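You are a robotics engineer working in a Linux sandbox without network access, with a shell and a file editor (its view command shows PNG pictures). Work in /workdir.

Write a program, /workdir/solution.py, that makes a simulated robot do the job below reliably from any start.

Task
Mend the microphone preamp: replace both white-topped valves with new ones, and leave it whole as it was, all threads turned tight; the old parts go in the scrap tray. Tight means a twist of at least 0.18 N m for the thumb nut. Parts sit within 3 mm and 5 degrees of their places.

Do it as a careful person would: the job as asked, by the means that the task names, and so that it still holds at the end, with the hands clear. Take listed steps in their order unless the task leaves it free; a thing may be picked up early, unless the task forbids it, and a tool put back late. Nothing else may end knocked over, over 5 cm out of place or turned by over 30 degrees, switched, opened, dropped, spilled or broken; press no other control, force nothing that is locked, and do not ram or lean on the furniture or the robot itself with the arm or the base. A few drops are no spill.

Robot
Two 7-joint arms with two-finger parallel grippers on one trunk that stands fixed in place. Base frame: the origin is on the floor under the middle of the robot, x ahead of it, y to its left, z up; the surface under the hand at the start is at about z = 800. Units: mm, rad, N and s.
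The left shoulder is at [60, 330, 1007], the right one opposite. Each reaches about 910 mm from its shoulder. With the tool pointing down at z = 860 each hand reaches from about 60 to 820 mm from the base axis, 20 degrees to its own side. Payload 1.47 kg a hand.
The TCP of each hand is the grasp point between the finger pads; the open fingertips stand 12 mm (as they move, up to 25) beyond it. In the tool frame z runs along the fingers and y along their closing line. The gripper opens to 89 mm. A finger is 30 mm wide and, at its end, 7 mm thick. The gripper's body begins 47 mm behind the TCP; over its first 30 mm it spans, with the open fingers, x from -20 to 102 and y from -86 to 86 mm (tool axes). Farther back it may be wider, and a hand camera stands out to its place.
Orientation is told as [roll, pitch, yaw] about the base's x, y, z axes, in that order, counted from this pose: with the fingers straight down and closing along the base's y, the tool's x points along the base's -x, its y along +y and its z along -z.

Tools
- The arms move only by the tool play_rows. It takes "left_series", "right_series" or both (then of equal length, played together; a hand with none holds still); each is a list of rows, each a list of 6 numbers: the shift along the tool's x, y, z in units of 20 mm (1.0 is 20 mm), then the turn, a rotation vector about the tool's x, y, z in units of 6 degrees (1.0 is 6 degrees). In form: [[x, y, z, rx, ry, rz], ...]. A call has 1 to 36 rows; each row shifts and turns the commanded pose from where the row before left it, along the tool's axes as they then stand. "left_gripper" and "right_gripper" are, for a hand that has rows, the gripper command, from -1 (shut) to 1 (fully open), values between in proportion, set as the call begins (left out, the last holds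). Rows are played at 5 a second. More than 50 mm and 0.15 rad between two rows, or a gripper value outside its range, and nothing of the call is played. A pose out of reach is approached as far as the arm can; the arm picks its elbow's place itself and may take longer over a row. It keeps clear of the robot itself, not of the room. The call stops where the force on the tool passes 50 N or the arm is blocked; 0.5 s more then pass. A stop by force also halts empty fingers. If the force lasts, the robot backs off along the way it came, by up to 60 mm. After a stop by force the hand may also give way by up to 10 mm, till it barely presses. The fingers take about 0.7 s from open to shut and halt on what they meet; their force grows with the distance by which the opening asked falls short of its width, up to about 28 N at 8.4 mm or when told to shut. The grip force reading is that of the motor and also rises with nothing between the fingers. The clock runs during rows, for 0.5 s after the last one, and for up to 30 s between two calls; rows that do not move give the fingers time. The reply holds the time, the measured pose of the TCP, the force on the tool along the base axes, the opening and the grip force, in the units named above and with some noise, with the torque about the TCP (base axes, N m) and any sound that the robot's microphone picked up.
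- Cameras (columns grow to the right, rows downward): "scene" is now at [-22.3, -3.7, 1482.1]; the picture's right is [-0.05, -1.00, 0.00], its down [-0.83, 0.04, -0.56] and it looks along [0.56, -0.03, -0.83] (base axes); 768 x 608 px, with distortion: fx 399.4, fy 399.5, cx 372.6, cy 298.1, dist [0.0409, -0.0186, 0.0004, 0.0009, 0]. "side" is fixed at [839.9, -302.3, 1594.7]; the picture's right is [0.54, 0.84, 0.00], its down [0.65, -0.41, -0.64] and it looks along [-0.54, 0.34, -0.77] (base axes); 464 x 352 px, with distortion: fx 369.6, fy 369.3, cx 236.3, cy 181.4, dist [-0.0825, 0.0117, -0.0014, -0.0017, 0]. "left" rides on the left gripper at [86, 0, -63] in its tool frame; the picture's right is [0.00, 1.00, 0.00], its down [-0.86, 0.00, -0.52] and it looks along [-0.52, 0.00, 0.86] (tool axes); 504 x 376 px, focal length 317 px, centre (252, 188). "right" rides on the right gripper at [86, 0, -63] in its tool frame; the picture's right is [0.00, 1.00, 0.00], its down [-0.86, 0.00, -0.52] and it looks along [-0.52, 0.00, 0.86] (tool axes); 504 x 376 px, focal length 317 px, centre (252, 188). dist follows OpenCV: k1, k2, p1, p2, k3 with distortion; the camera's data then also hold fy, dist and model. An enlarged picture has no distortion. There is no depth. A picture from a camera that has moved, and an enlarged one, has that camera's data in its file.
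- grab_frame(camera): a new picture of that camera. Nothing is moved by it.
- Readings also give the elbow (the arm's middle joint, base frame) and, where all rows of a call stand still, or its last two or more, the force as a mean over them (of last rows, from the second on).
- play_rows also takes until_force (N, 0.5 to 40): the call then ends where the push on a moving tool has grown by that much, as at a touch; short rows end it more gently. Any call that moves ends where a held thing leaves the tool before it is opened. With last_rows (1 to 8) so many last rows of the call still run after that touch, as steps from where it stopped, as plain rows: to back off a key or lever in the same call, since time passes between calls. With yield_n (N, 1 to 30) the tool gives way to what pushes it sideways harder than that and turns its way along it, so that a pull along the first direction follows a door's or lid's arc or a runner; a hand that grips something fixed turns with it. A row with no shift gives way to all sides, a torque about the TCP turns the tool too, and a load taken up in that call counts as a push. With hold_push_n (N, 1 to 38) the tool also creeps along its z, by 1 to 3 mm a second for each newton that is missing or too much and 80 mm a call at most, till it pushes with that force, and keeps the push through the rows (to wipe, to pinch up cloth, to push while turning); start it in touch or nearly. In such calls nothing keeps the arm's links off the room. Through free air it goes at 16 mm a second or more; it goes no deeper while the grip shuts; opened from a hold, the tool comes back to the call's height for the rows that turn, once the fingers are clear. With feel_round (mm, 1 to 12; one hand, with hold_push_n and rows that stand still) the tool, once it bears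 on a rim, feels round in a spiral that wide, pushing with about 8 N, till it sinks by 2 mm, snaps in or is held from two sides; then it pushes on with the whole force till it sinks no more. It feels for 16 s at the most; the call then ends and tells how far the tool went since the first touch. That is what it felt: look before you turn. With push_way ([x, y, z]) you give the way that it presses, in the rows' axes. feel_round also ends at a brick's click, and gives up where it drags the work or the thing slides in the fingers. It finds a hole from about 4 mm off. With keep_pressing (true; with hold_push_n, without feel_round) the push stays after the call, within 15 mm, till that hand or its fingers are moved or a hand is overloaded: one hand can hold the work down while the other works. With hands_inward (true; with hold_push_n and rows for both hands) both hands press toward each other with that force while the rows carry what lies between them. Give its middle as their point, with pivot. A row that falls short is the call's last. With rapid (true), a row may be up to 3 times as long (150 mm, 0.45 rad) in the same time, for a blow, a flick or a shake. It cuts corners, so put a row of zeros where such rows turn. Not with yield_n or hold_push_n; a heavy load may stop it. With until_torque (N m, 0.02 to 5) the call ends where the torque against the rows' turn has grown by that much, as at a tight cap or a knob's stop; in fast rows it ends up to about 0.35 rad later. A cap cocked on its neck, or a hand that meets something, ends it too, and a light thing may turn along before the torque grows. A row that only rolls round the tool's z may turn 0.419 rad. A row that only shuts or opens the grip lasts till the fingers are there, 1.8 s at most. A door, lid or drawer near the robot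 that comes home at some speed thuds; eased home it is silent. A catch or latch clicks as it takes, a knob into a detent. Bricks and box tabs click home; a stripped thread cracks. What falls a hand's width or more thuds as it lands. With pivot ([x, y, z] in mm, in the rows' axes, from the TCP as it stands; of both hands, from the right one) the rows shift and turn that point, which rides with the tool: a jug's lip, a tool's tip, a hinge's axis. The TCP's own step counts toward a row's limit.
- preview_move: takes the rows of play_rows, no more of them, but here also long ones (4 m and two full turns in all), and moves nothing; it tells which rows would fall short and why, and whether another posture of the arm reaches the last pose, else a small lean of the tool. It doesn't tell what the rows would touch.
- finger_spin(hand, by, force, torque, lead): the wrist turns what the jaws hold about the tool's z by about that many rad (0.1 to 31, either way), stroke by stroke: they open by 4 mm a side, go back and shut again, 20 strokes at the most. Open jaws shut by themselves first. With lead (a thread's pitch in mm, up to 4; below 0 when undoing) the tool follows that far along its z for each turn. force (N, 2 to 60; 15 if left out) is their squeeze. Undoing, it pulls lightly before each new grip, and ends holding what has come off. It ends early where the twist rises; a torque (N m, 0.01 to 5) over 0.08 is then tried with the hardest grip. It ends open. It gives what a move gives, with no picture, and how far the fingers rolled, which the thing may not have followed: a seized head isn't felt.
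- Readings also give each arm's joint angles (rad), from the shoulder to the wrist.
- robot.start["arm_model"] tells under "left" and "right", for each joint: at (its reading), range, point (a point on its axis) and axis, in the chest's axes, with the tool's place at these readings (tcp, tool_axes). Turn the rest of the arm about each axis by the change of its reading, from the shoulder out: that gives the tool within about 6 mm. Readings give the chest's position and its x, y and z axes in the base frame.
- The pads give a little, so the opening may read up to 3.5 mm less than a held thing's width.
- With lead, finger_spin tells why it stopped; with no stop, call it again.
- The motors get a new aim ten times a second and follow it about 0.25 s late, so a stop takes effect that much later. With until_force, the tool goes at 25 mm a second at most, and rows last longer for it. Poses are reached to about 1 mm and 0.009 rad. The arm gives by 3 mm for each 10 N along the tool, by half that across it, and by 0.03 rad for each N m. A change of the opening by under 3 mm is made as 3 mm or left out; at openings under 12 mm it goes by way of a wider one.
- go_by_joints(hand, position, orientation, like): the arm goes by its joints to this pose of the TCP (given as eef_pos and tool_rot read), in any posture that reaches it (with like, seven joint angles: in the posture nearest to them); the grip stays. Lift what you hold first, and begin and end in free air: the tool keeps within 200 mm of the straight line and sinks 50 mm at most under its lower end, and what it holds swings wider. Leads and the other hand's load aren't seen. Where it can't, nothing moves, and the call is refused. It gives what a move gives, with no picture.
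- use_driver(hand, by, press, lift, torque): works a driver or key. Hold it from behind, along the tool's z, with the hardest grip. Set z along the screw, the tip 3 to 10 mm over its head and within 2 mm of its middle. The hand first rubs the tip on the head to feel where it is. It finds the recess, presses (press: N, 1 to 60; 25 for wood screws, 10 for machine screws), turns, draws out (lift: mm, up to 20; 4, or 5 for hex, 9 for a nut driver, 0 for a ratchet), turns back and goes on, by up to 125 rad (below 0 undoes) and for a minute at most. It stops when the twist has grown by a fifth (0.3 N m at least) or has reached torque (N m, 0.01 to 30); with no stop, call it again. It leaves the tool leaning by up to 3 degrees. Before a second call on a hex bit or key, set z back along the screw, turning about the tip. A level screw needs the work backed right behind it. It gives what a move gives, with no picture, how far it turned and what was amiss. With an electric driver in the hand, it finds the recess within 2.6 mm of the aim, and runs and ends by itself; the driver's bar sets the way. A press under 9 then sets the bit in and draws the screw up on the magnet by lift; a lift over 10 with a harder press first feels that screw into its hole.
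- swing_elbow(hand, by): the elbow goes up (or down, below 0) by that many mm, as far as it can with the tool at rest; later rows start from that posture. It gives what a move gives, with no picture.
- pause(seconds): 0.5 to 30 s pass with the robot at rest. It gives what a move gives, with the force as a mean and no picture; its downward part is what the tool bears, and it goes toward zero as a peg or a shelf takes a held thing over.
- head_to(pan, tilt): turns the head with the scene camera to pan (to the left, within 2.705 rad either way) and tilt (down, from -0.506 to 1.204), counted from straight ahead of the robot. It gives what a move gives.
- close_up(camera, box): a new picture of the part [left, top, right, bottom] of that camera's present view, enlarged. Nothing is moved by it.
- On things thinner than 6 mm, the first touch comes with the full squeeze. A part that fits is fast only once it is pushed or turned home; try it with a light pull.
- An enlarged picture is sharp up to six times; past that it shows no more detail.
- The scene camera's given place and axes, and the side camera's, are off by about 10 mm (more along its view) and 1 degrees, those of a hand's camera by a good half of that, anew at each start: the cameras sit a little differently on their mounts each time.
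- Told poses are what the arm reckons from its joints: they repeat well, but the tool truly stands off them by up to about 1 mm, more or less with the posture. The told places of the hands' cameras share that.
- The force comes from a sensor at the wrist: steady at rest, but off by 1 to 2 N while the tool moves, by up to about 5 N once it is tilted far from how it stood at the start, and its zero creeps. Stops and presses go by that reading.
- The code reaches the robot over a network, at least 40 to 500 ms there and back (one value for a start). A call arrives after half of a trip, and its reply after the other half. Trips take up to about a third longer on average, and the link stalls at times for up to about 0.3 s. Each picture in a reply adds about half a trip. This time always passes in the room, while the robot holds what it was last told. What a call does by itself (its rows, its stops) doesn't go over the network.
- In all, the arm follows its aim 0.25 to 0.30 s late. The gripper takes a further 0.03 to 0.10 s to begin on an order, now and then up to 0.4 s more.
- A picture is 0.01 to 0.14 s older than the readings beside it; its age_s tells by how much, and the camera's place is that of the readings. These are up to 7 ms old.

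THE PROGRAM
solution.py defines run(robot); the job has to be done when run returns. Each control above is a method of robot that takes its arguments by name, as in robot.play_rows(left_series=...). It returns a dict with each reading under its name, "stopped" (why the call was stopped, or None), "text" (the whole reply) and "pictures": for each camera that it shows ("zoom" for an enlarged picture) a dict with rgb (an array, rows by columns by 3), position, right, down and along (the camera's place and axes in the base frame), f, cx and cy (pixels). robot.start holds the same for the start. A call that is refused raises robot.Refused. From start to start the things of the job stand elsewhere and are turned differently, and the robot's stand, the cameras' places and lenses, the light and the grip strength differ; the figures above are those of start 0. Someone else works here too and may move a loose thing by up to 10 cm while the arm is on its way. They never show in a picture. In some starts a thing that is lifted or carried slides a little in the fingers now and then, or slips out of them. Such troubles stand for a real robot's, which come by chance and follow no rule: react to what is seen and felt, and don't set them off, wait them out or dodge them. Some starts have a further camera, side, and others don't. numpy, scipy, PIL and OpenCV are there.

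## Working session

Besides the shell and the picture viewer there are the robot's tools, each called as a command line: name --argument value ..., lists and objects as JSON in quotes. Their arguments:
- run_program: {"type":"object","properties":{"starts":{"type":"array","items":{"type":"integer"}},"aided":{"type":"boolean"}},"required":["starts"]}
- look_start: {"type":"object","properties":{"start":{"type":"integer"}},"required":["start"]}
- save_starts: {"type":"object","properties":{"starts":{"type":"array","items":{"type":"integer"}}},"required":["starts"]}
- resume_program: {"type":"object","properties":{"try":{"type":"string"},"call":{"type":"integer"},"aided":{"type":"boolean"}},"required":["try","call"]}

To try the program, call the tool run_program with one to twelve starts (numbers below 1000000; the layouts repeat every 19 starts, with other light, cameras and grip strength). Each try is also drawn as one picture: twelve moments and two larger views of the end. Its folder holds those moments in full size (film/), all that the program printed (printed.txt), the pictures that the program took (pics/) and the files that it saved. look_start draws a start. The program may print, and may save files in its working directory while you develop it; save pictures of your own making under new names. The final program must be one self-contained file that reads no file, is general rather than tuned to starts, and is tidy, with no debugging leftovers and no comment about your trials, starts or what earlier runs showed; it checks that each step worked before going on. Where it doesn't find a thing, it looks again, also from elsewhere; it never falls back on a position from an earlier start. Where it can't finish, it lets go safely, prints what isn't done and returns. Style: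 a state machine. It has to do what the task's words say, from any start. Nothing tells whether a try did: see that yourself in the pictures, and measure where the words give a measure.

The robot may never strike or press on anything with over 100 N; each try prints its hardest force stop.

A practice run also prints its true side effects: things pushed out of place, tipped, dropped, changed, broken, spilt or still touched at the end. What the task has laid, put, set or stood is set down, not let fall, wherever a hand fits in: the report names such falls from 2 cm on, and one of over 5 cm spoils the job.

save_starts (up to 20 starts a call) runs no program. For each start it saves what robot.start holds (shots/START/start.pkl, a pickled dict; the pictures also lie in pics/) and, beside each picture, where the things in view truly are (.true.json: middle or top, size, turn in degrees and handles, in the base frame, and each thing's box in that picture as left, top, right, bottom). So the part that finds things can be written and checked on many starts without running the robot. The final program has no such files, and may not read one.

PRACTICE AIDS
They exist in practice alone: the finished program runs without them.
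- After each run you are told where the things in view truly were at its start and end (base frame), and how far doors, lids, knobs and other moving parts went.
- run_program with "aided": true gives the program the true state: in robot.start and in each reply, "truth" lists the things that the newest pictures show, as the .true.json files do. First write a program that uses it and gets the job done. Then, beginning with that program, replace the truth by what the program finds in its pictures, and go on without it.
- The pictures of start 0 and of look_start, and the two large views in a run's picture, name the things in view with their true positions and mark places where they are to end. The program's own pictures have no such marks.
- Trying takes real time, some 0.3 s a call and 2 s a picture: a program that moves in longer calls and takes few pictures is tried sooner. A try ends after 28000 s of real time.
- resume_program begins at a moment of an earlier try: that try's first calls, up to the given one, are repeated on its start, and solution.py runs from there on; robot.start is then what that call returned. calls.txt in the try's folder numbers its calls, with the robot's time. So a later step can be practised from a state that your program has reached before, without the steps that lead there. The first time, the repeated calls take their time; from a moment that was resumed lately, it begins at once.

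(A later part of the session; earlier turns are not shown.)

```bash
cd /workdir && cat src/c_hand.py src/d_bench.py
```

```text
# ---------------------------------------------------------------- the hands

CAMERA = np.array([86.0, 0.0, -63.0])
SIGHT = np.array([-0.5175, 0.0, 0.8557])
LEVEL_LEAN = 31.2 * DEG
FULL_OPENING = 88.9
WRIST = 247.0
STILL = [0.0] * 6


class Trouble(Exception):
    """A step did not work out; the job may try it again."""


class Missing(Trouble):
    """A thing is not where it was taken to be."""

    def __init__(self, name, what="is not where it was"):
        super().__init__(f"the {name} {what}")
        self.name = name


class Link:
    """The robot, and its newest reply."""

    def __init__(self, robot):
        self.robot = robot
        self.reply = robot.start

    def call(self, control, **arguments):
        try:
            self.reply = getattr(self.robot, control)(**arguments)
        except self.robot.Refused as refusal:
            raise Trouble(f"{control} was refused: {refusal}") from None
        return self.reply

    def picture(self, camera, box=None):
        if box is None:
            return self.robot.grab_frame(camera=camera)["pictures"][camera]
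        return self.robot.close_up(camera=camera, box=box)["pictures"]["zoom"]


def fingertip(opening):
    """How far the fingertips stand beyond the TCP."""
    return float(np.interp(opening, [0, 22, 33, 44, 58, 71, 89], [25, 25.8, 25.6, 24.3, 22.1, 19.1, 13]))


def finger_points(opening, side):
    """Points on one finger and its links, in the tool's axes; the lowest lie closest together."""
    tip, inner = fingertip(opening), opening / 2
    points = []
    for height in (0, 5, 10, 15, 22, 30, 40, 52):
        thickness = np.interp(height, [0, 9, 14, 35, 52], [7, 7, 13, 13, 19])
        points += [(x, side * y, tip - height) for x in np.linspace(-15, 15, 11 if height < 16 else 5)
                   for y in (inner, inner + thickness)]
    knuckle = np.array([62 + 0.36 * (opening - 22), -45])
    for y, z in [*np.linspace([inner + 19, tip - 52], knuckle, 5)[1:], knuckle - [0, 20]]:
        points += [(x, side * y, z) for x in (-15, 0, 15)]
    return np.array(points)


def body_points():
    """Points on the gripper's body, the box on its back, the camera with its bracket, and the wrist."""
    boxes = [((48, 108, 33), 0, -80), ((72, 106, 70), 0, -150), ((30, 40, 42), -48, -119),
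             ((36, 36, 45), 88, -95), ((40, 20, 40), 55, -125)]
    return np.vstack([lattice(np.array(size), 14) + (x, 0, z) for size, x, z in boxes]
                     + [circle(50, z, 16) for z in range(-165, -310, -20)])


BODY_POINTS = body_points()


def hand_points(opening):
    return np.vstack([finger_points(opening, -1), finger_points(opening, 1), BODY_POINTS])


def sight_pose(target, distance, axes):
    """The place of the TCP from which the hand's camera looks at the target."""
    return target - axes @ (SIGHT * distance + CAMERA)


class Hand:
    """One arm. It keeps count of its commanded pose, from which all rows go on.

    Its mount is its camera's error, its bias is how far off it reckons its own place."""

    def __init__(self, link, name):
        self.link, self.name = link, name
        start = link.robot.start
        model = start["arm_model"][name]
        self.shoulder = np.array(start["chest position"]) + model["point"][0]
        self.roll_sign = -np.sign(np.dot(model["axis"][6], model["tool_axes"][2]))
        self.mount, self.bias = np.zeros(6), np.zeros(3)
        self.place, self.axes = self.measured()

    def read(self, reading):
        return np.array(self.link.reply[f"{self.name}_{reading}"], float)

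    @property
    def opening(self):
        return float(self.read("gripper_width"))

    def measured(self):
        turned = Rotation.from_euler("xyz", self.read("tool_rot")).as_matrix()
        return self.read("eef_pos") - self.bias, turned @ downward(np.pi)

    def sync(self):
        self.place, self.axes = self.measured()

    def outward(self, place):
        return bearing(place[:2] - self.shoulder[:2])

    def stance(self, place, axes):
        """How far the wrist is from the shoulder, and how far its last joint is from the middle of its range."""
        to_shoulder = self.shoulder - (place - WRIST * axes[:, 2])
        along = to_shoulder @ axes[:, 2]
        across = to_shoulder - along * axes[:, 2]
        stretch = np.hypot(along, np.linalg.norm(across) - 76)
        to_elbow = to_shoulder * 0.55 + UP * np.sqrt(max(325 ** 2 - stretch ** 2 / 4, 0)) * 0.5
        return stretch, float(np.arctan2(-to_elbow @ axes[:, 1], -to_elbow @ axes[:, 0]))

    def reaches(self, place, axes, farthest=636):
        stretch, roll = self.stance(place, axes)
        return 230 < stretch < farthest and abs(roll) < 155 * DEG

    def eased(self, place, axes):
        """The pose, leaned outward as little as it takes to reach it."""
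        hinge = -heading(self.outward(place) + np.pi / 2)
        options = [turn(hinge * lean) @ axes for lean in np.arange(0, 46, 2) * DEG]
        return place, next((each for each in options if self.stance(place, each)[0] < 630), axes)

    def angles(self, place, axes, roll=None):
        """The camera's side and the lean, counted so that the last joint stays within its range."""
        swing = np.cross(-UP, axes[:, 2])
        swing *= np.arccos(np.clip(-axes[2, 2], -1, 1)) / max(np.linalg.norm(swing), 1e-9)
        roll = self.stance(place, axes)[1] if roll is None else roll
        expected = self.outward(place - WRIST * axes[:, 2]) + roll
        return np.array([expected + wrap(bearing(turn(-swing) @ axes[:, 0]) - expected), swing[0], swing[1]])

    def path(self, poses, step=45.0, sweep=0.14):
        """Legs of evenly spaced poses, from the commanded pose through the given ones."""
        place = self.place
        angles = self.angles(place, self.axes, self.roll_sign * self.read("joint angles")[6])
        legs = []
        for goal, axes in poses:
            change = self.angles(goal, axes) - angles
            if abs(wrap(change[0])) < 10 * DEG and np.linalg.norm(goal - place) < 100:
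                change[0] = wrap(change[0])
            turning = abs(change[0]) + np.linalg.norm(change[1:])
            count = int(max(1, np.ceil(np.linalg.norm(goal - place) / step), np.ceil(turning / sweep)))
            leg = []
            for share in np.arange(1, count + 1) / count:
                side, *swing = angles + change * share
                leg.append((place + (goal - place) * share, turn([*swing, 0.0]) @ downward(side)))
            legs.append(leg)
            place, angles = goal, angles + change
        return legs

    def rows(self, poses):
        place, axes, rows = self.place, self.axes, []
        for goal, goal_axes in poses:
            rows.append([*map(float, axes.T @ (goal - place) / 20),
                         *map(float, rotvec_of(axes.T @ goal_axes) / (6 * DEG))])
            place, axes = goal, goal_axes
        return rows

    def play(self, rows, opening=None, **options):
        if opening is not None:
            options[f"{self.name}_gripper"] = float(np.clip(2 * opening / FULL_OPENING - 1, -1, 1))
        return self.link.call("play_rows", **{f"{self.name}_series": rows}, **options)

    def mind_elbow(self):
        """Keep the elbow off the trunk, and the right one turned in, clear of the shelf on the wall."""
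        line = unit(self.place - WRIST * self.axes[:, 2] - self.shoulder)
        elbow = self.read("elbow") - self.shoulder
        elbow, up = elbow - line * (elbow @ line), UP - line * line[2]
        swivel = np.arctan2(elbow @ np.cross(up, line), elbow @ up)
        if abs(swivel) > 62 * DEG or (self.name == "right" and 3 * DEG < swivel < 28 * DEG):
            rise = np.linalg.norm(elbow) * np.linalg.norm(up) * (np.cos(44 * DEG) - np.cos(swivel))
            if abs(rise) > 10:
                self.link.call("swing_elbow", hand=self.name, by=float(rise))
                self.sync()

    def is_at(self, place, axes, slack):
        now, now_axes = self.measured()
        return np.linalg.norm(now - place) < 6 * slack and angle_between(now_axes, axes) < 3 * DEG * slack

    def follow(self, poses, opening=None, step=45.0, slack=1.0):
        """Go through free air by way of the poses; a last stretch that falls short is tried once more."""
        for goals in (poses, poses[-1:]):
            way = [pose for leg in self.path(goals, step) for pose in leg + leg[-1:]]
            for part in np.array_split(np.arange(len(way)), np.ceil(len(way) / 7) if step > 20 else 1):
                stopped = self.play(self.rows([way[index] for index in part]), opening)["stopped"]
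                if stopped:
                    self.sync()
                    raise Trouble(f"the {self.name} hand was stopped: {stopped}")
                self.place, self.axes = way[part[-1]]
                if part[-1] < len(way) - 1:
                    self.mind_elbow()
            if self.is_at(*poses[-1], slack):
                return
            self.sync()
            self.mind_elbow()
        raise Trouble(f"the {self.name} hand fell short of its aim")

    def go(self, place, axes=None, opening=None, step=45.0):
        self.follow([(place, self.axes if axes is None else axes)], opening, step)

    def settle(self, place, axes=None, opening=None, step=45.0):
        """Go, and take up what the arm misses by."""
        axes = self.axes if axes is None else axes
        self.go(place, axes, opening, step)
        if np.linalg.norm(self.measured()[0] - place) > 0.3:
            self.sync()
            self.go(place, axes)

    def creep(self, goal, force, slowly):
        length = np.linalg.norm(goal - self.place)
        slowly = min(slowly, length)
        marks = np.r_[np.linspace(0, length - slowly, int(np.ceil((length - slowly) / 3.5)) + 1)[1:],
                      np.linspace(length - slowly, length, int(np.ceil(slowly / 0.6)) + 1)[1:]]
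        rows = self.rows([(self.place + (goal - self.place) * mark / length, self.axes) for mark in marks])
        for first in range(0, len(rows), 36):
            if self.play(rows[first:first + 36], until_force=force)["stopped"]:
                self.sync()
                return True
        self.place = goal
        return False

    def feel(self, goal, force=2.5, slowly=0.0):
        """Go straight toward the goal, the last mm slowly, till the tool is pushed against. Tells whether it is.

        The force reading jumps at times, so a touch counts only if it comes again at the same place."""
        way, touched_at = unit(goal - self.place), None
        while self.creep(goal, force, slowly):
            if touched_at is not None and (self.place - touched_at) @ way < 1.0:
                return True
            if (goal - self.place) @ way < 1.5:
                return False
            touched_at, slowly = self.place, np.inf
        return False

    def press(self, rows, force, **options):
        """Play rows while pushing down, then take the push off. Gives the height under the push, and the reply."""
        down = -self.axes[2]
        reply = self.play(rows, hold_push_n=force, push_way=list(map(float, down)), **options)
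        height = self.measured()[0][2]
        for _ in range(4):
            push = self.read("force")[2]
            if push < 2:
                break
            self.play([[*map(float, -0.42 * push * down / 20), 0.0, 0.0, 0.0], STILL, STILL])
        self.sync()
        return height, reply

    def blinds(self):
        """What stands in the camera's way, in the tool's axes."""
        swelling = corners(np.full(3, 8.0)) - 4 * UP
        return [(finger_points(self.opening, side)[:-9, None] + swelling).reshape(-1, 3) for side in (-1, 1)]

    def view(self, target=None, reach=None):
        """A picture by the hand's camera; with a target, enlarged to the part within reach of it."""
        place, axes = self.measured()
        blinds = [body @ axes.T + place for body in self.blinds()]
        picture = self.link.picture(self.name, None if target is None else self.box_round(target, reach))
        return View(dict(picture, position=picture["position"] - self.bias), self.mount, blinds)

    def box_round(self, target, reach):
        place, axes = self.measured()
        whole = dict(self.link.robot.start["pictures"][self.name], position=place + axes @ CAMERA,
                     right=axes[:, 1], down=axes @ np.cross(SIGHT, [0, 1, 0]), along=axes @ SIGHT)
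        view = View(whole, self.mount)
        size = np.array(view.rgb.shape[1::-1], float)
        half = size / 2 * np.clip(2 * reach / view.pixel_size(target) / size[1], 1 / 6, 1)
        middle = np.clip(view.project(target), half, size - half)
        return [int(round(side)) for side in (*(middle - half), *(middle + half))]


def fit_mount(sightings, guess):
    """The camera's error on its mount, and the nut's place, from sightings of the nut's top.

    A sighting is (picture, line of sight in the camera's axes, expected error in mm)."""
    def misses(values):
        out = [values[:3] / 6, values[3:6] / (0.7 * DEG), [(values[8] - NUT_TOP) / 0.7]]
        for picture, ray, error in sightings:
            view = View(picture, values[:6])
            out.append((view.onto(view.origin + view.axes @ ray, values[8]) - values[6:])[:2] / error)
        return np.concatenate(out)

    best = least_squares(misses, np.r_[np.zeros(6), guess.xy, NUT_TOP], loss="soft_l1", f_scale=2,
                         x_scale=[1, 1, 1, 0.01, 0.01, 0.01, 1, 1, 1])
    return best.x[:6], Spot(*best.x[6:8]), best.fun[7:]


# ---------------------------------------------------------------- the bench

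@dataclass(eq=False)
class Thing:
    """A box that stands for a thing, or for a part of one."""
    name: str
    size: np.ndarray
    spot: Spot
    foot: float = TABLE

    @property
    def top(self):
        return self.spot.point(z=self.foot + self.size[2])

    def raised(self, by):
        return replace(self, foot=self.foot + by)

    def corners(self, margin=0.0):
        return self.spot.carry(corners(self.size + [2 * margin, 2 * margin, 0]) + UP * self.foot)

    def points(self):
        return self.spot.carry(lattice(self.size) + UP * self.foot)

    def distance(self, points):
        beyond = abs(self.spot.own(points) - UP * (self.foot + self.size[2] / 2)) - self.size / 2
        outside = np.linalg.norm(np.maximum(beyond, 0), axis=-1)
        if self.name != "tray":
            return outside
        from_wall = -beyond[..., :2].max(axis=-1) - 3
        return np.where(from_wall > 0, np.hypot(from_wall, outside), outside)

    def level_distance(self, points):
        return np.linalg.norm(np.maximum(abs(self.spot.own(points)) - self.size / 2, 0)[..., :2], axis=-1)


class Bench:
    """What is known of the preamp, of the loose things on and round it, and of the room between them."""

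    def __init__(self):
        self.stud = Spot(450.0, 0.0)
        self.sockets = dict.fromkeys(SOCKETS, "unseen")
        self.things = []
        self.scrap = np.zeros((0, 3))
        self.grid = self.top = self.free = self.clutter = self.from_clutter = None

    def all(self, name):
        return [thing for thing in self.things if thing.name == name]

    def one(self, name):
        if not self.all(name):
            raise Missing(name, "is not in sight")
        return self.all(name)[0]

    def forget(self, *names):
        self.things = [thing for thing in self.things if thing.name not in names]

    def on_preamp(self, name, size, along=0.0, across=0.0, foot=CHASSIS_TOP):
        return Thing(name, np.array(size, float), Spot(*self.stud.point(along, across)[:2], self.stud.yaw), foot)

    def preamp(self):
        parts = [self.on_preamp("chassis", (232, 132, 52), across=-29, foot=TABLE),
                 self.on_preamp("knobs", (200, 10, 38), across=41, foot=TABLE),
                 self.on_preamp("transformers", (210, 55, 62), across=-65),
                 self.on_preamp("stud", (5, 5, STUD_TOP - CHASSIS_TOP))]
        return parts + [self.on_preamp("seated valve", STANDING_VALVE, along, foot=VALVE_FOOT)
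                        for along, content in self.sockets.items() if content != "empty"]

    def clearance(self, points, but=None):
        """How far the points are from all things but one; what is low down is left to the touch."""
        gap = min(thing.distance(points).min() for thing in self.preamp() + self.things if thing is not but)
        if self.grid is None:
            return gap
        high = points[points[:, 2] > TABLE + 25]
        above = np.maximum(high[:, 2] - CLUTTER_TOP, 0)
        return min(gap, np.hypot(self.grid.read(self.from_clutter, high), above).min(initial=gap))

    def room_for(self, size, margin, yaws):
        """Spots at which a thing of that size would stand on the bare bench, with a margin all round."""
        points = self.grid.points(TABLE)
        free = self.free & (self.from_clutter > 20)
        free &= self.grid.x > min(thing.corners()[:, 0].min() for thing in self.preamp() + self.things)
        for thing in self.things:
            free &= thing.level_distance(points) > 3
        spots = []
        for yaw in yaws:
            roomy = mean_in(free, self.grid.beyond(size, yaw, margin) < margin) > 0.997
            spots += [Spot(*self.grid.place(4 * index), yaw) for index in np.argwhere(roomy[::4, ::4])]
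        return spots

    def read(self, views, lacking, white):
        """Make out the bare bench, and the lacking things, in views from above. Gives spots that may hold a valve."""
        grid = self.grid = Grid((STAND_FRONT, self.stud.y - 220), (960, self.stud.y + 320), 2.0)
        solids = [thing.corners(1) for thing in self.preamp() + self.all("guard")]
        shown = [view.shows(grid, TABLE, solids) for view in views]
        bares = [bare_bench(view, grid, cells) for view, cells in zip(views, shown)]
        bare = large_patches(np.any(bares, axis=0), 800)
        top = np.maximum.accumulate(np.maximum.accumulate(bare, axis=0)[:, ::-1], axis=1)[:, ::-1]
        near_top = cv2.dilate(top.astype(np.uint8), grid.disc(14)) > 0
        self.top = top
        self.clutter = top & ~self.filled(bare) & np.any(shown, axis=0)
        overhead = [grid.read(cells, view.onto(grid.points(TABLE + 35), TABLE)) for view, cells in zip(views, bares)]
        self.free = self.filled(bare) & self.filled(np.any(overhead, axis=0))
        self.read_boxes(views, bares, lacking)
        if "nut" in lacking:
            self.read_nut(views)
        self.sort_out_clutter()
        return self.likely_valves(views, bares, [cells & near_top for cells in shown], white)

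    def filled(self, cells):
        return cv2.morphologyEx(cells.astype(np.uint8), cv2.MORPH_CLOSE, self.grid.disc(4)) > 0

    def sort_out_clutter(self):
        """Clutter is what stands on the bench and is none of the known things."""
        for thing in self.preamp() + self.things:
            self.clutter &= thing.level_distance(self.grid.points(TABLE)) > 14
        core = cv2.erode(self.clutter.astype(np.uint8), self.grid.disc(6))
        self.from_clutter = ndimage.distance_transform_edt(core == 0) * self.grid.step

    def beside_preamp(self):
        return self.top & (self.preamp()[0].level_distance(self.grid.points(TABLE)) > 10)

    def read_boxes(self, views, bares, lacking):
        balanced = [(view, view.rgb * 100 / np.median(view.plan(self.grid, TABLE)[bare], axis=0))
                    for view, bare in zip(views, bares) if bare.any()]
        for name, size, colour in (("tray", TRAY_SIZE, redness), ("holder", HOLDER_SIZE, woodiness),
                                   ("guard", GUARD_SIZE, darkness)):
            if name in lacking:
                spot = find_box([(view, colour(rgb)) for view, rgb in balanced], self.grid, size, self.beside_preamp())
                if spot is not None:
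                    self.things.append(Thing(name, size, spot))

    def read_nut(self, views):
        for view in views:
            spot = spot_nut(view, self.grid, TABLE, self.beside_preamp())
            spot = spot and find_nut(view, spot.xy, 20, TABLE)
            if spot is not None and not self.all("nut"):
                self.things.append(Thing("nut", NUT_SIZE, spot))

    def likely_valves(self, views, bares, shown, white):
        found, spots = [], []
        for view, bare, cells in zip(views, bares, shown):
            cells = cells & view.shows(self.grid, TABLE + VALVE_RADIUS, [thing.corners(1) for thing in self.things])
            found += [find_valve(view, spot, white=each) for spot in spot_valves(view, self.grid, bare, cells)
                      for each in {False, white}]
        for spot, match in sorted(found, key=lambda pair: -pair[1]):
            if match > 0.25 and all(spot.gap(other) > 20 for other in spots):
                spots.append(spot)
        return spots
```

```bash
cd /workdir && cat src/e_work.py
```

```text
# ---------------------------------------------------------------- taking and putting

@dataclass(eq=False)
class Grip:
    """How a hand takes a thing: the tool's pose in the thing's own axes, and the fingers on the way in."""
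    hand: "Worker"
    place: np.ndarray
    axes: np.ndarray
    width: float
    opening: float
    margin: float = 6.0
    aside: float = 0.0
    frees_top: bool = False

    def pose(self, thing):
        return thing.spot.carry(self.place + UP * thing.foot), turn(UP * thing.spot.yaw) @ self.axes

    def way_in(self, thing):
        place, axes = self.pose(thing)
        return place + axes[:, 1] * self.aside, axes

    def lifts(self, thing, by=35.0):
        return all(self.hand.reaches(*self.pose(thing.raised(height)), 628) for height in (0, by))

    def fits(self, thing, but=None):
        return self.hand.fits(*self.way_in(thing), self.opening, self.margin, but or thing)

    def in_tool(self, points):
        return (points - self.place) @ self.axes


class Worker(Hand):
    """A hand that minds the things on the bench, and what it holds.

    Its aim is the pose at which it is about to take or put something; aims that failed are shunned."""

    def __init__(self, link, name, bench):
        super().__init__(link, name)
        self.bench = bench
        self.load = self.grip = self.aim = None
        self.shunned = []
        self.parked = False

    def play(self, rows, opening=None, **options):
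        self.parked = False
        reply = super().play(rows, opening, **options)
        if self.load is not None and self.opening < self.grip.width - 8:
            lost, self.load = self.load, None
            self.sync()
            raise Missing(lost.name, "slipped from the fingers")
        return reply

    def blinds(self):
        return super().blinds() + ([] if self.load is None else [self.grip.in_tool(corners(self.load.size))])

    def body(self, opening):
        points = hand_points(opening)
        return points if self.load is None else np.vstack([points, self.grip.in_tool(lattice(self.load.size))])

    def fits(self, place, axes, opening, margin, but=None):
        return (self.reaches(place, axes)
                and self.bench.clearance(hand_points(opening) @ axes.T + place, but) >= margin
                and not any(np.linalg.norm(place - other) < 6 and angle_between(axes, other_axes) < 6 * DEG
                            for other, other_axes in self.shunned))

    def is_clear(self, body, place, axes, margin=10.0):
        points = body @ axes.T + place
        return points[:, 2].min() > TABLE + margin and self.bench.clearance(points) > margin

    def route(self, place, axes, opening):
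        """Poses that lead to the given one, over the things on the way and no higher."""
        body = np.vstack([self.body(self.opening), hand_points(opening)])
        for height in np.arange(min(self.place[2], place[2], 1130), 1140, 10):
            poses = [self.eased(at(end, height), end_axes) if height > end[2] else (end, end_axes)
                     for end, end_axes in ((self.place, self.axes), (place, axes))]
            if all(self.is_clear(body, *pose) for pose in self.path(poses, 12, 0.07)[1]):
                return [*poses, (place, axes)]
        raise Trouble(f"the {self.name} hand has no free way")

    def travel(self, place, axes, opening=FULL_OPENING, slack=1.0):
        """Go round or over the things on the way; the opening holds for an empty hand."""
        if self.load is None:
            self.follow(self.route(place, axes, opening), opening, 45.0, slack)
        else:
            self.follow(self.route(place, axes, self.opening), None, 30.0, slack)

    def park(self):
        """Wait at the hand's own side, with the elbow turned in."""
        if self.parked:
            return
        left = self.name == "left"
        place = np.array([290.0, 400.0, 1100.0] if left else [240.0, max(self.bench.stud.y - 260, -330), 1100.0])
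        outward = self.outward(place)
        self.travel(place, downward(outward), slack=10)
        posture = [-outward, -0.9, 0, 2.3, 0, 1.7, 0] if left else [outward - 0.9, -0.9, 0.5, 2.3, 0.4, 1.7, -0.6]
        with suppress(Trouble):
            self.link.call("go_by_joints", hand=self.name, position=list(self.read("eef_pos")),
                           orientation=list(self.read("tool_rot")), like=posture)
        self.sync()
        self.parked = True

    def withdraw(self):
        """Get clear of the work after a trouble."""
        self.sync()
        if self.load is None and not self.parked and self.place[2] < 1050:
            self.let_go(max(self.opening + 6, 34.0), 50.0)
        elif self.load is not None and not self.is_clear(self.body(self.opening), self.place, self.axes):
            self.lift(30.0)

    def hover(self, target, axes, reach, nearest=75):
        """Look at a target from where the hand would go on to it."""
        for distance in range(nearest, 260, 15):
            pose = self.eased(target - axes[:, 2] * distance, axes)
            if self.is_clear(self.body(70.0), *pose):
                break
        self.travel(*pose, 70.0, slack=4)
        return self.view(target, reach)

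    def look_down(self, target, distance, reach=None, side=None):
        """Look at a target from as nearly straight above as the arm can."""
        outward = self.outward(target)
        side = outward if side is None else side
        axes = downward(side, LEVEL_LEAN, side)
        place = sight_pose(target, distance, axes)
        for _ in range(40):
            if self.stance(place, axes)[0] > 630:
                place = place - 10 * heading(outward)
        self.travel(place, axes, slack=4)
        return self.view() if reach is None else self.view(target, reach)

    def reach_round(self, thing, grip):
        """Bring the open fingers round a thing."""
        place, axes = self.aim = grip.way_in(thing)
        start = place - axes[:, 2] * (thing.top[2] + 10 + fingertip(grip.opening) - place[2]) / -axes[2, 2]
        self.travel(*self.eased(start, axes), grip.opening)
        self.settle(start, axes)
        if self.feel(place, 4.0):
            self.go(start)
            raise Missing(thing.name, "or something beside it stood in the fingers' way")
        self.aim = None

    def close_on(self, thing, grip):
        self.play([STILL] * 4, 0.0)
        if abs(self.opening - grip.width + 1) > 3:
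            self.play([STILL] * 3, grip.opening)
            raise Missing(thing.name, "was not between the fingers")
        self.load, self.grip = thing, grip
        self.bench.things = [other for other in self.bench.things if other is not thing]

    def take(self, thing, grip):
        self.reach_round(thing, grip)
        self.close_on(thing, grip)

    def lift(self, by, step=8.0):
        self.go(*self.eased(self.place + UP * by, self.axes), step=step)

    def let_go(self, opening, back=40.0):
        self.load = None
        self.play([STILL] * 3, opening)
        self.follow([self.eased(self.place - self.axes[:, 2] * back, self.axes)], step=15.0, slack=3)

    def set_down(self, place, axes):
        """Lower the load till it bears on what is under it, at about that pose."""
        self.aim = place, axes
        self.travel(*self.eased(place + UP * 24, axes))
        self.go(place + UP * 24, axes)
        if not self.feel(place - UP * 9, slowly=15.0) or self.place[2] > place[2] + 14:
            self.go(place + UP * 24)
            raise Trouble(f"the {self.load.name} found no firm stand")
        self.aim = None

    def put(self, placed):
        self.set_down(*self.grip.pose(placed))
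        self.bench.things.append(placed)
        self.let_go(self.grip.opening)

    def rub_in(self, place, axes, depth):
        """Set the load on at a place and rub it round. Tells whether it sank below that place by the depth."""
        self.go(at(self.place, place[2] + 2.5))
        self.settle(place + UP * 2.5, axes)
        if not self.feel(place - UP * (depth + 2), slowly=9.0) or self.place[2] < place[2] - depth:
            return True
        points = [*circle(1.0, count=6)] * 2 + [np.zeros(3)]
        return self.press(self.rows([(self.place + point, self.axes) for point in points]), 4)[0] < place[2] - depth

    def seek(self, place, axes, depth):
        """Try place after place round the given one, most of them the way in which a load slides, till it sinks."""
        around = Spot(*place[:2], bearing(axes[:, 0]))
        offsets = ((0, 0), (2.2, 0), (-2.2, 0), (0, 2), (0, -2), (4.4, 0), (-4.4, 0))
        if not any(self.rub_in(around.point(*offset, place[2]), axes, depth) for offset in offsets):
            raise Trouble(f"the {self.load.name} did not find its seat")

    def mate(self, place, axes, depth):
        """Feel for the height at which the load bears beside its seat, near that place, then seek the seat."""
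        self.travel(*self.eased(place + UP * 24, axes))
        self.settle(place + UP * 11 + axes[:, 1] * 4.5, axes, step=10.0)
        if not self.feel(self.place - UP * 19, slowly=19.0):
            raise Trouble(f"the {self.load.name} did not meet its seat")
        self.seek(at(place, self.place[2]), axes, depth)


# ---------------------------------------------------------------- choosing grips and places

PIN_END_HOLD = 8.0
TOP_HOLD = 54.0
ALL_ROUND = np.arange(-180, 180, 30) * DEG


def nut_grips(hand, nut):
    """Grips on the nut, the easiest for the wrist first."""
    outward = hand.outward(nut.spot.xy) - nut.spot.yaw
    return [Grip(hand, UP * 28.0, downward(outward + twist * DEG), NUT_SIZE[1], 44.0, 4.0)
            for twist in (0, 30, -30, 60, -60, 90, -90)]


def guard_grips(hands):
    leaned = [downward(side, lean * DEG, side) for side in (0, np.pi) for lean in (0, 12, 24, 36)]
    return [Grip(hand, UP * (GUARD_SIZE[2] - 9) - 8 * axes[:, 2], axes, GUARD_SIZE[1], 66.0)
            for axes in leaned for hand in hands]


def top_grip(hand, side=0.0):
    return Grip(hand, UP * TOP_HOLD, downward(side), STANDING_VALVE[1], 36.0)


def depth_above_table(axes, opening, width, aside):
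    """How far beyond the TCP a lying valve's axis is when the fingertips just clear the bench."""
    lowest = min(axes[2] @ (x, aside + y * (opening / 2 + 7), fingertip(width)) for x in (-15, 15) for y in (-1, 1))
    return (2.2 - lowest - VALVE_RADIUS) / -axes[2, 2]


def lying_grips():
    """Grips on a lying valve, the plainest first: on its sides, and where the fingers don't fit there, its ends."""
    found = []
    fingers = ((34, 5, 0, 0), (29, 3, 0, 12), (32, 2.5, 3.5, 20), (32, 2.5, -3.5, 20), (30, 1, 3.5, 140),
               (30, 1, -3.5, 140))
    for hold, side, pitch, roll, (opening, margin, aside, tightness) in itertools.product(
            (PIN_END_HOLD, 5, 11, 22, 30, 38, 44), (0, np.pi), range(-40, 41, 10), range(-16, 17, 8), fingers):
        axes = turn([roll * DEG, 0, 0]) @ turn([0, -pitch * DEG, 0]) @ downward(side)
        depth = depth_above_table(axes, opening, opening, aside)
        if depth - 10.5 * abs(np.tan(pitch * DEG)) < 23.5:
            frees_top = hold < 12 and -10 <= pitch <= 20
            cost = abs(pitch) + 2 * abs(roll) + abs(hold - (PIN_END_HOLD if frees_top else 30)) + side + tightness
            place = np.array([hold - VALVE_LENGTH / 2, 0, VALVE_RADIUS]) - axes[:, 2] * depth
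            found.append((cost, Grip(None, place, axes, LYING_VALVE[1], opening, margin, aside, frees_top)))
    for side, roll, shift, (opening, margin, tightness) in itertools.product(
            (-np.pi / 2, np.pi / 2), range(-40, 41, 10), (0, 4, -4, 7, -7), ((72, 4, 100), (68, 2, 150))):
        axes = turn([roll * DEG, 0, 0]) @ downward(side)
        depth = depth_above_table(axes, opening, VALVE_LENGTH, 0) - shift * axes[2, 0] / -axes[2, 2]
        if depth < 17:
            place = UP * VALVE_RADIUS - axes[:, 2] * depth + axes[:, 0] * shift
            found.append((tightness + abs(roll) + 2 * abs(shift), Grip(None, place, axes, VALVE_LENGTH, opening, margin)))
    return [grip for _, grip in sorted(found, key=lambda pair: pair[0])]


LYING_GRIPS = lying_grips()


def lying_grip(hands, valve, frees_top, among=None):
    """The plainest grip on a lying valve, or None; one that frees its top lets the other hand take it over."""
    grips = (replace(grip, hand=hand) for grip in LYING_GRIPS[:among] if grip.frees_top or not frees_top
             for hand in hands)
    return next((grip for grip in grips if grip.fits(valve)), None)


def plan_stand(bench, thing, grips, keep_free, suits=lambda placed: True):
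    """One of the grips, and the thing as that grip stands it on the bench, away from the points to keep free."""
    from_edge = ndimage.distance_transform_edt(bench.top) * bench.grid.step
    shoulders = np.array([grip.hand.shoulder[:2] for grip in grips])
    yaws = np.arange(-90, 91, 15) * DEG if thing.name == "guard" else ALL_ROUND

    def cost(placed):
        crowding = 45 - placed.distance(keep_free).min(initial=45)
        brink = max(35 - bench.grid.read(from_edge, placed.corners()).min(), 0)
        stretch = max(np.linalg.norm(shoulders - placed.spot.xy, axis=1).min() - 660, 0)
        return (crowding ** 2 / 8 + brink ** 2 / 10 + 0.5 * stretch + 0.3 * placed.spot.gap(bench.stud)
                + 10 * abs(wrap(placed.spot.yaw - thing.spot.yaw)))

    for margin in (20, 8) if "valve" in thing.name else (8, 3):
        spots = bench.room_for(thing.size, margin, yaws)
        for placed in sorted((replace(thing, spot=spot, foot=TABLE) for spot in spots), key=cost):
            grip = next((grip for grip in grips if grip.lifts(placed) and grip.fits(placed, thing)), None)
            if grip is not None and suits(placed):
                return grip, placed
    raise Trouble(f"there is no room for the {thing.name}")


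def tray_places(bench, slants):
    """A valve as it would lie in the tray, clear of the walls and of the scrap, the ends of the tray first."""
    tray = bench.one("tray")
    for slant, along, side in itertools.product(slants, (-34, 34, -24, 24, -12, 12, 0), (1, -1)):
        spot = Spot(*tray.spot.point(along)[:2], tray.spot.yaw + side * slant * DEG)
        valve = Thing("stray valve", LYING_VALVE, spot, TRAY_FLOOR)
        if tray.distance(valve.corners(-3)).min() > 3 and valve.level_distance(bench.scrap).min(initial=9) > 2:
            yield valve


def plan_lay_down(hand):
    """A pose in which a valve held by its top leans into the tray, as flat as can be; or None."""
    for slants, lean in itertools.product(((90, 70, 110), (55, 125), (30, 150, 0)), np.array([60, 45, 38, 30]) * DEG):
        for valve in tray_places(hand.bench, slants):
            axes = downward(valve.spot.yaw, lean, valve.spot.yaw)
            rest = max(6 * np.sin(lean), VALVE_RADIUS * np.sin(lean) - 7 * np.cos(lean))
            place = valve.spot.point(VALVE_LENGTH / 2 - 4, 0, TRAY_FLOOR + rest) - axes[:, 2] * TOP_HOLD
            if hand.fits(place, axes, 34, 4) and hand.stance(place, axes)[0] > 330:
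                return place, axes
    return None


def plan_handover(giver, taker):
    """Poses in which the two hands, leaned toward each other, both hold the giver's valve."""
    stud = giver.bench.stud
    way_in_tool = giver.grip.axes[0]
    middle_in_tool = giver.grip.in_tool(UP * VALVE_RADIUS)
    lean = np.pi / 4 + np.arcsin(way_in_tool[2]) / 2
    way = unit([0, taker.shoulder[1], 0]) * np.sin(lean) + UP * np.cos(lean)
    giver_axes = frame(way, UP) @ frame(way_in_tool, -UP).T
    taker_axes = frame(-way, -UP)
    for z, y, x in itertools.product(range(900, 1100, 20), (60, 100, 20), (0, -50, 50, -100, 100)):
        middle = np.array([np.clip(stud.x, 420, 500) + x, stud.y + y, z])
        giver_pose = middle - giver_axes @ middle_in_tool, giver_axes
        taker_pose = middle + way * (TOP_HOLD - VALVE_LENGTH / 2), taker_axes
        if (giver.fits(*giver_pose, 40, 18) and giver.stance(*giver_pose)[0] > 330
                and taker.fits(*taker_pose, 40, 18) and taker.stance(taker_pose[0] + way * 100, taker_axes)[0] > 330):
            return giver_pose, taker_pose
    raise Trouble("there is no room to hand the valve over")
```

```bash
cd /workdir && cat src/f_job.py; cat z_dev.py
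```

```text
# ---------------------------------------------------------------- the job

class Job:
    """The state machine. Each state is a method that does one step, checks it and names the next state."""

    def __init__(self, robot):
        self.link = Link(robot)
        self.bench = Bench()
        self.left, self.right = (Worker(self.link, name, self.bench) for name in ("left", "right"))
        self.hands = [self.left, self.right]
        self.hand = self.left
        self.socket = None
        self.stand = None
        self.free_ends = [-1, 1]

    def run(self):
        state = self.locate
        while state is not None:
            state = self.step(state)

    def step(self, state):
        return state()

    def other(self, hand):
        return self.right if hand is self.left else self.left

    def use(self, hand):
        self.other(hand).park()
        self.hand = hand
        return hand

    def by_reach(self, place):
        return sorted(self.hands, key=lambda hand: np.linalg.norm(place[:2] - hand.shoulder[:2]))

    # ---- finding the work

    def locate(self):
        view = View(self.link.robot.start["pictures"]["scene"])
        nut = spot_nut(view, Grid((STAND_FRONT, -450), (850, 450), 1.5), GUARD_TOP)
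        if nut is None:
            raise Trouble("the preamp is not in sight")
        self.bench.stud = nut
        return self.calibrate

    def calibrate(self):
        for hand in (self.right, self.left):
            self.use(hand)
            self.sight_nut(hand)
        return self.survey

    def sight_nut(self, hand):
        """Look at the nut from several sides, to learn how the hand's camera sits."""
        stud, sightings = self.bench.stud, []
        outward = hand.outward(stud.xy)
        lean = LEVEL_LEAN if hand is self.left else 0.0
        plan = [(0, lean, 250, 0), (-100, 0, 270, 110), (-100, 0, 158, 0), (0, 0, 158, 0), (100, 0, 158, 0),
                (100, 0, 270, -110), (0, lean, 190, 0)]
        hand.mount = np.zeros(6)
        for twist, lean, farthest, aside in plan:
            axes, top = downward(outward + twist * DEG, lean, outward), stud.point(z=NUT_TOP)
            places = [sight_pose(top, distance, axes) + axes[:, 1] * aside for distance in range(farthest, 140, -20)]
            hand.go(*hand.eased(next((place for place in places if hand.reaches(place, axes)), places[-1]), axes))
            view = hand.view(top, 35 if sightings else 70)
            nut = find_nut(view, stud.xy, 35 if sightings else 60, GUARD_TOP)
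            if nut is not None:
                sightings.append((view.picture, view.axes.T @ unit(nut.point(z=NUT_TOP) - view.origin),
                                  0.6 if lean else 0.4 if aside else 0.15))
                hand.mount, stud, misses = fit_mount(sightings, nut)
        if len(sightings) < 5 or np.median(abs(misses)) > 2:
            raise Trouble(f"the {hand.name} camera did not keep sight of the nut")
        hand.parked = False
        self.bench.stud = Spot(stud.x, stud.y, find_guard_turn(hand.view(stud.point(z=GUARD_TOP), 105), stud))

    def survey(self):
        hand, bench = self.use(self.left), self.bench
        axes = downward(-15 * DEG, LEVEL_LEAN, -15 * DEG)
        views = []
        for x in (300, 430, 560, 690, 820):
            place = np.array([x, bench.stud.y + 40, 1150.0]) - axes @ CAMERA
            while hand.stance(place, axes)[0] > 630:
                place = place - 10 * heading(hand.outward(place))
            hand.travel(place, axes, FULL_OPENING)
            views.append(hand.view())
        for spot in bench.read(views)[:8]:
            if len(bench.all("valve")) < 2:
                self.confirm_valve(hand, spot)
        bench.sort_out_clutter()
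        if len(bench.all("valve")) < 2:
            raise Trouble("a new valve is not in sight")
        return self.unscrew

    def confirm_valve(self, hand, spot):
        middle = spot.point(z=TABLE + VALVE_RADIUS)
        outward = hand.outward(middle)
        axes = downward(outward, LEVEL_LEAN, outward)
        place = sight_pose(middle, 300, axes)
        while hand.stance(place, axes)[0] > 630:
            place = place - 10 * heading(outward)
        hand.travel(place, axes)
        spot, match = find_valve(hand.view(middle, 50), spot, 8.0, 20 * DEG)
        if match > 0.48 and all(spot.gap(valve.spot) > 15 for valve in self.bench.all("valve")):
            self.bench.things.append(Thing("valve", LYING_VALVE, spot))

    # ---- opening the preamp

    def unscrew(self):
        bench = self.bench
        guard = bench.on_preamp("guard", GUARD_SIZE)
        bench.things.append(replace(guard, spot=plan_guard_stand(bench, self.hands, guard)[1], foot=TABLE))
        try:
            hand = self.use(self.left)
            self.stand = plan_nut_stand(bench, hand, bench.all("valve") + bench.all("guard"))
        finally:
            bench.things.pop()
        nut = bench.on_preamp("nut", NUT_SIZE, foot=GUARD_TOP)
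        grip = nut_grip(hand, facing(hand, nut)[0])
        spot = find_nut(hand.hover(nut.top, grip.pose(nut)[1], 35), nut.spot.xy, 20, GUARD_TOP)
        if spot is None:
            raise Trouble("the nut is not where it was")
        bench.stud = nut.spot = Spot(spot.x, spot.y, bench.stud.yaw)
        hand.reach_round(nut, grip)
        for _ in range(8):
            stopped = self.link.call("finger_spin", hand=hand.name, by=-31, lead=-NUT_PITCH, force=20)["stopped"]
            hand.sync()
            if stopped and "come off" in stopped:
                break
        else:
            raise Trouble("the nut does not come off")
        hand.close_on(nut, grip)
        if hand.feel(hand.place + UP * 20, 8.0):
            raise Trouble("the nut is still on its thread")
        bench.fitted.remove("nut")
        return self.stow_nut

    def stow_nut(self):
        spot, side = self.stand
        self.hand.grip = nut_grip(self.hand, side)
        self.hand.put(spot)
        return self.lift_guard

    def lift_guard(self):
        bench = self.bench
        guard = bench.on_preamp("guard", GUARD_SIZE)
        grip, self.stand = plan_guard_stand(bench, self.hands, guard)
        hand = self.use(grip.hand)
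        hand.hover(guard.top, grip.pose(guard)[1], 105, 110)
        hand.take(guard, grip)
        if hand.feel(hand.place + UP * 30, 10.0):
            raise Trouble("the guard is stuck")
        bench.fitted.remove("guard")
        hand.go(*hand.eased(hand.place + UP * 68, hand.axes), step=20.0)
        return self.stow_guard

    def stow_guard(self):
        self.hand.put(self.stand)
        return self.inspect

    # ---- changing the valves

    def inspect(self):
        bench = self.bench
        hand = self.use(self.left)
        outward = hand.outward(bench.stud.xy)
        hand.hover(bench.stud.point(z=VALVE_FOOT + VALVE_LENGTH), downward(outward, LEVEL_LEAN, outward), 105, 150)
        bench.sockets.update({-69.0: "sound", -27.0: "old", 27.0: "sound", 69.0: "old"})
        return self.choose

    def choose(self):
        for wanted, state in (("old", self.pull), ("empty", self.pick)):
            for along, content in self.bench.sockets.items():
                if content == wanted:
                    self.socket = along
                    return state
        return self.fetch_guard

    def seated(self):
        return self.bench.on_preamp("valve", STANDING_VALVE, self.socket, foot=VALVE_FOOT)

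    def socket_grips(self):
        valve = self.seated()
        return [grip for grip in (top_grip(hand, 0.0) for hand in self.hands)
                if grip.hand.reaches(*grip.pose(replace(valve, foot=valve.foot + 22)))]

    def pull(self):
        bench, valve = self.bench, self.seated()
        valve.name = "old valve"
        grips = [grip for grip in self.socket_grips() if plan_lay_down(grip.hand, bench.one("tray"), self.free_ends)[0]]
        if not grips:
            raise Trouble("no hand gets from the old valve to the tray")
        grip = grips[0]
        hand = self.use(grip.hand)
        hand.hover(valve.top, grip.pose(valve)[1], 45)
        hand.take(valve, grip)
        hand.go(hand.place + UP * 22, step=1.5)
        bench.sockets[self.socket] = "empty"
        return self.scrap

    def scrap(self):
        hand, tray = self.hand, self.bench.one("tray")
        (place, axes), end = plan_lay_down(hand, tray, self.free_ends)
        hand.travel(place + UP * 60, axes)
        hand.view()
        hand.set_down(place, axes)
        hand.let_go(34.0, 50.0)
        self.free_ends.remove(end)
        outward = hand.outward(tray.top)
        hand.hover(tray.top, downward(outward), 80, 130)
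        return self.choose

    def plan_pick(self, valves, hands):
        pickers = [hand for hand in hands if any(grip.hand is not hand for grip in self.socket_grips())]
        for frees_top, able in ((True, pickers), (False, hands)):
            for valve in valves:
                grip = lying_grip(able, valve, frees_top)
                if grip is not None:
                    return valve, grip, frees_top
        raise Trouble("no hand gets at a new valve")

    def pick(self):
        valve, grip, _ = self.plan_pick(self.bench.all("valve"), self.hands)
        hand = self.use(grip.hand)
        view = hand.hover(valve.spot.point(z=TABLE + VALVE_RADIUS), grip.pose(valve)[1], 50)
        spot, match = find_valve(view, valve.spot, 8.0, 20 * DEG)
        if match < 0.45:
            raise Trouble("the new valve is not where it was")
        valve.spot = spot
        valve, grip, frees_top = self.plan_pick([valve], [hand])
        hand.take(valve, grip)
        hand.go(*hand.eased(hand.place + UP * 25, hand.axes), step=8.0)
        return self.hand_over if frees_top else self.lay_aside

    def lay_aside(self):
        pickers = [self.other(grip.hand) for grip in self.socket_grips()]
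        self.hand.put(plan_valve_stand(self.bench, self.hand.grip, pickers))
        return self.pick

    def hand_over(self):
        giver, taker = self.hand, self.other(self.hand)
        giver_pose, (place, axes) = plan_handover(giver, taker)
        giver.travel(*giver_pose)
        giver.settle(*giver_pose)
        taker.travel(place - axes[:, 2] * 100, axes, 44.0)
        taker.view(place + axes[:, 2] * 24, 45)
        taker.settle(place - axes[:, 2] * 45, step=20.0)
        if taker.feel(place, 4.0):
            raise Trouble("the fingers met something on the way to the valve")
        taker.close_on(self.seated(), top_grip(taker, 0.0))
        giver.let_go(40.0, 70.0)
        self.use(taker)
        return self.insert

    def insert(self):
        hand, valve = self.hand, self.seated()
        home, axes = hand.grip.pose(valve)
        hand.travel(*hand.eased(home + UP * 45, axes))
        hand.view(at(home, SOCKET_TOP), 30)
        hand.settle(home + UP * 18 + axes[:, 1] * 4.5, axes, step=10.0)
        if not hand.feel(hand.place - UP * 18, slowly=18.0):
            raise Trouble("the valve did not meet its socket")
        rim = hand.place[2]
        for along in (0, 2.2, -2.2, 4.4, -4.4):
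            if self.seek(at(home + axes[:, 0] * along, rim), axes, 1.0, 0.8):
                break
        else:
            raise Trouble("the pins did not find the socket")
        if not any(hand.press([STILL] * 10, force, yield_n=1) < rim - 6 for force in (18, 36)):
            raise Trouble("the valve does not go home")
        hand.let_go(36.0, 45.0)
        self.bench.sockets[self.socket] = "new"
        hand.hover(valve.top, axes, 45)
        return self.choose

    def seek(self, place, axes, radius, depth):
        """Set the load on at a place and rub it round. Tells whether it sank below that place by the depth."""
        hand = self.hand
        hand.go(at(hand.place, place[2] + 2.5))
        hand.settle(place + UP * 2.5, axes)
        if not hand.feel(place - UP * (depth + 2), slowly=9.0) or hand.place[2] < place[2] - depth:
            return True
        points = [*circle(radius, count=6)] * 2 + [np.zeros(3)]
        return hand.press(hand.rows([(hand.place + point, hand.axes) for point in points]), 4) < place[2] - depth

    # ---- closing the preamp

    def fetch_guard(self):
        guard = self.bench.one("guard")
        grip = first_fitting((guard_grip(hand, side, lean * DEG) for lean in (0, 12, 24, 36) for hand in self.hands
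                              for side in (0, np.pi)
                              if hand.stance(*guard_grip(hand, side, lean * DEG).pose(replace(guard, foot=TABLE + 45)))[0] < 632), guard, 5)
        hand = self.use(grip.hand)
        hand.hover(guard.top, grip.pose(guard)[1], 105, 110)
        hand.view(guard.top, 30)
        hand.take(guard, grip)
        hand.go(*hand.eased(hand.place + UP * 20, hand.axes), step=8.0)
        return self.fit_guard

    def fit_guard(self):
        hand, bench = self.hand, self.bench
        home, axes = hand.grip.pose(bench.on_preamp("guard", GUARD_SIZE))
        hand.travel(*hand.eased(home + UP * 98, axes))
        hand.settle(home + UP * 25, axes, step=15.0)
        hand.view(bench.stud.point(z=STUD_TOP), 30)
        hand.feel(home - UP * 5, slowly=24.0)
        for along in (0, 0, 2.2, -2.2, 4.4, -4.4):
            if hand.place[2] < home[2] + 2:
                break
            self.seek(at(home + heading(bench.stud.yaw) * along, hand.place[2]), axes, 1.2, 2.0)
            hand.feel(at(hand.place, home[2] - 5), slowly=24.0)
        else:
            raise Trouble("the guard does not go down over the stud")
        hand.let_go(hand.grip.opening, 45.0)
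        bench.fitted.add("guard")
        return self.fetch_nut

    def fetch_nut(self):
        nut = self.bench.one("nut")
        grip = first_fitting((nut_grip(hand, side) for hand in self.hands for side in facing(hand, nut)), nut, 4)
        hand = self.use(grip.hand)
        spot = find_nut(hand.hover(nut.top, grip.pose(nut)[1], 35), nut.spot.xy, 20, TABLE)
        if spot is None:
            raise Trouble("the nut is not where it was")
        nut.spot = spot
        hand.take(nut, grip)
        hand.go(*hand.eased(hand.place + UP * 20, hand.axes), step=8.0)
        return self.screw

    def screw(self):
        hand, bench = self.hand, self.bench
        nut = bench.on_preamp("nut", NUT_SIZE, foot=STUD_TOP)
        hand.grip = nut_grip(hand, facing(hand, nut)[0])
        place, axes = hand.grip.pose(nut)
        hand.travel(*hand.eased(place + UP * 14, axes))
        hand.settle(place + UP * 8, axes)
        hand.feel(place - UP * 9, slowly=17.0)
        hand.load = None
        for _ in range(6):
            stopped = self.link.call("finger_spin", hand=hand.name, by=31, lead=NUT_PITCH, force=20, torque=0.27)["stopped"]
            hand.sync()
            if stopped:
                break
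        hand.let_go(44.0)
        bench.fitted.add("nut")
        return self.finish

    def finish(self):
        for hand in (self.hand, self.other(self.hand)):
            hand.park()
        return None


def run(robot):
    Job(robot).run()


# ---- development hooks
import pickle, traceback, re as _re, io as _io, glob as _glob
np.set_printoptions(precision=1, suppress=True, linewidth=170)
SPY_HELD = False
_LOG = open('log.txt', 'w'); _VIEWS = []; _STATES = {}; _NOW = dict(state='', job=None)
def log(*a): print(*a, file=_LOG, flush=True)
def _truth(rep):
    return ' '.join(f"{t['name'].split()[0][:6]}{t['name'].split()[-1][:3]}{[round(float(c)) for c in t['centre']]}y{t.get('yaw')}t{t.get('tilt')}".replace(' ', '')
                    for t in rep.get('truth', []) if 'centre' in t and any(k in t['name'] for k in ('topped', 'nut', 'guard', 'tray', 'valve holder', 'microphone')))
class _Spy:
    def __init__(self, robot): self._r = robot; self.start = robot.start; self.Refused = robot.Refused; self.n = 0; self.last_truth = None; self.last = None
    def __getattr__(self, name):
        def f(**k):
            self.n += 1
            try: rep = getattr(self._r, name)(**k)
            except self._r.Refused as e:
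                log(self.n, name, 'REFUSED', e); self.n -= 1; raise
            h = k.get('hand') or k.get('camera') or ('left' if 'left_series' in k else 'right')
            opts = {a: (len(b) if 'series' in a else round(b, 2) if isinstance(b, float) else b) for a, b in k.items() if a not in ('position', 'orientation', 'like', 'hand', 'camera')}
            if name in ('grab_frame', 'close_up'): log(self.n, name, h, f'#{len(_VIEWS)}', _truth(rep))
            elif name == 'preview_move': log(self.n, name, rep['text'][:200])
            elif h + '_eef_pos' in rep:
                self.last = rep
                log(self.n, f"{rep['time']:.0f}s", name[:6], h[0], ' '.join(f"{a.split('_')[-1][:5]}={b}" for a, b in opts.items()), rep[h + '_eef_pos'], 'w', rep[h + '_gripper_width'], 'F', rep[h + '_force'], 'el', [int(e) for e in rep[h + '_elbow']],
                    rep.get('fingers rolled', ''), ' '.join(_re.findall(r'heard: .*', rep['text'])), (rep['stopped'] or '')[:160], 'q', [round(q, 2) for q in rep[h + '_joint angles']])
            self.last_truth = rep.get('truth')
            job = _NOW['job']
            if SPY_HELD and name == 'play_rows' and job and self.start.get('truth'):
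                hand = getattr(job, h)
                if hand.load is not None:
                    self.n += 1
                    T = [t for t in self._r.grab_frame(camera=h).get('truth', []) if 'centre' in t and hand.load.name.split()[-1].replace('valve', 'topped') in t['name']]
                    p = np.array(rep[h + '_eef_pos']); A = Rotation.from_euler("xyz", rep[h + '_tool_rot']).as_matrix() @ downward(np.pi)
                    if T:
                        t = min(T, key=lambda t: np.linalg.norm(t['centre'] - p)); log('   HELD', hand.load.name, (t['centre'] - p) @ A, 'tilt', t['tilt'], 'lean', round(np.arccos(min(1, -A[2, 2])) / DEG), 'yaw', round(wrap(t['yaw'] * DEG - bearing(A[:, 1]) + np.pi / 2) / DEG), 'c', t['centre'])
            return rep
        return f
_view = Hand.view
def _keep(self, target=None, reach=None):
    v = _view(self, target, reach)
    _VIEWS.append(dict(state=_NOW['state'], hand=self.name, picture=v.picture, mount=self.mount.copy(), blinds=[cv2.convexHull(np.float32(v.project(b)), returnPoints=False).ravel() for b in v.blinds], target=target, stud=(self.bench.stud.x, self.bench.stud.y, self.bench.stud.yaw), pose=self.measured(), truth=self.link.robot.last_truth, opening=self.opening, call=self.link.robot.n))
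    _VIEWS[-1]['blinds'] = [b[i] for b, i in zip(v.blinds, _VIEWS[-1]['blinds'])]
    return v
Hand.view = _keep
class _P(pickle.Pickler):
    def persistent_id(self, o): return 'robot' if isinstance(o, _Spy) else None
class _U(pickle.Unpickler):
    def persistent_load(self, i): return self.robot
    def find_class(self, m, n): return globals()[n] if n in globals() and 'numpy' not in m else super().find_class(m, n)
_step = Job.step
def _logged(self, state):
    n = self.link.robot.n
    _NOW['state'] = state.__name__; log('=====', state.__name__, 'socket', self.socket, 'call', n)
    keep = self.link.reply; self.link.reply = {k: v for k, v in keep.items() if k not in ('pictures', 'truth')}
    b = _io.BytesIO(); _P(b).dump(self); self.link.reply = keep
    import zlib; _STATES.setdefault(n, (state.__name__, zlib.compress(b.getvalue(), 1)))
    return _step(self, state)
Job.step = _logged
_init = Trouble.__init__
def _noted(self, *a):
    Exception.__init__(self, *a); log('TROUBLE', *a)
Trouble.__init__ = _noted
def load_job(run, call, robot):
    import zlib
    name, data = pickle.load(open(_glob.glob(f'/workdir/runs/{run}*/states.pkl')[0], 'rb'))[call]
    u = _U(_io.BytesIO(zlib.decompress(data))); u.robot = robot
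    return u.load(), name
def run(robot):
    spy = _Spy(robot)
    try:
        if robot.start['time'] > 0:
            run_name, call = open('/workdir/resume.txt').read().split()[:2]
            spy.start = dict(pickle.load(open('/workdir/shots/19/start.pkl', 'rb')), truth=robot.start.get('truth'))
            job, name = load_job(run_name, int(call), spy); spy.n = int(call); _NOW['job'] = job
            if 'EXPERIMENT' in globals(): return EXPERIMENT(job)
            state = getattr(job, name)
            while state is not None: state = job.step(state)
        else:
            job = _NOW['job'] = Job(spy); job.run()
    except Exception as e:
        print('FAILED in', _NOW['state'], repr(e)); log('FAILED', traceback.format_exc())
    finally:
        log('things', [(t.name, t.spot.xy, round(t.spot.yaw / DEG)) for t in _NOW['job'].bench.things])
        pickle.dump(_VIEWS, open('views.pkl', 'wb')); pickle.dump(_STATES, open('states.pkl', 'wb'))
```

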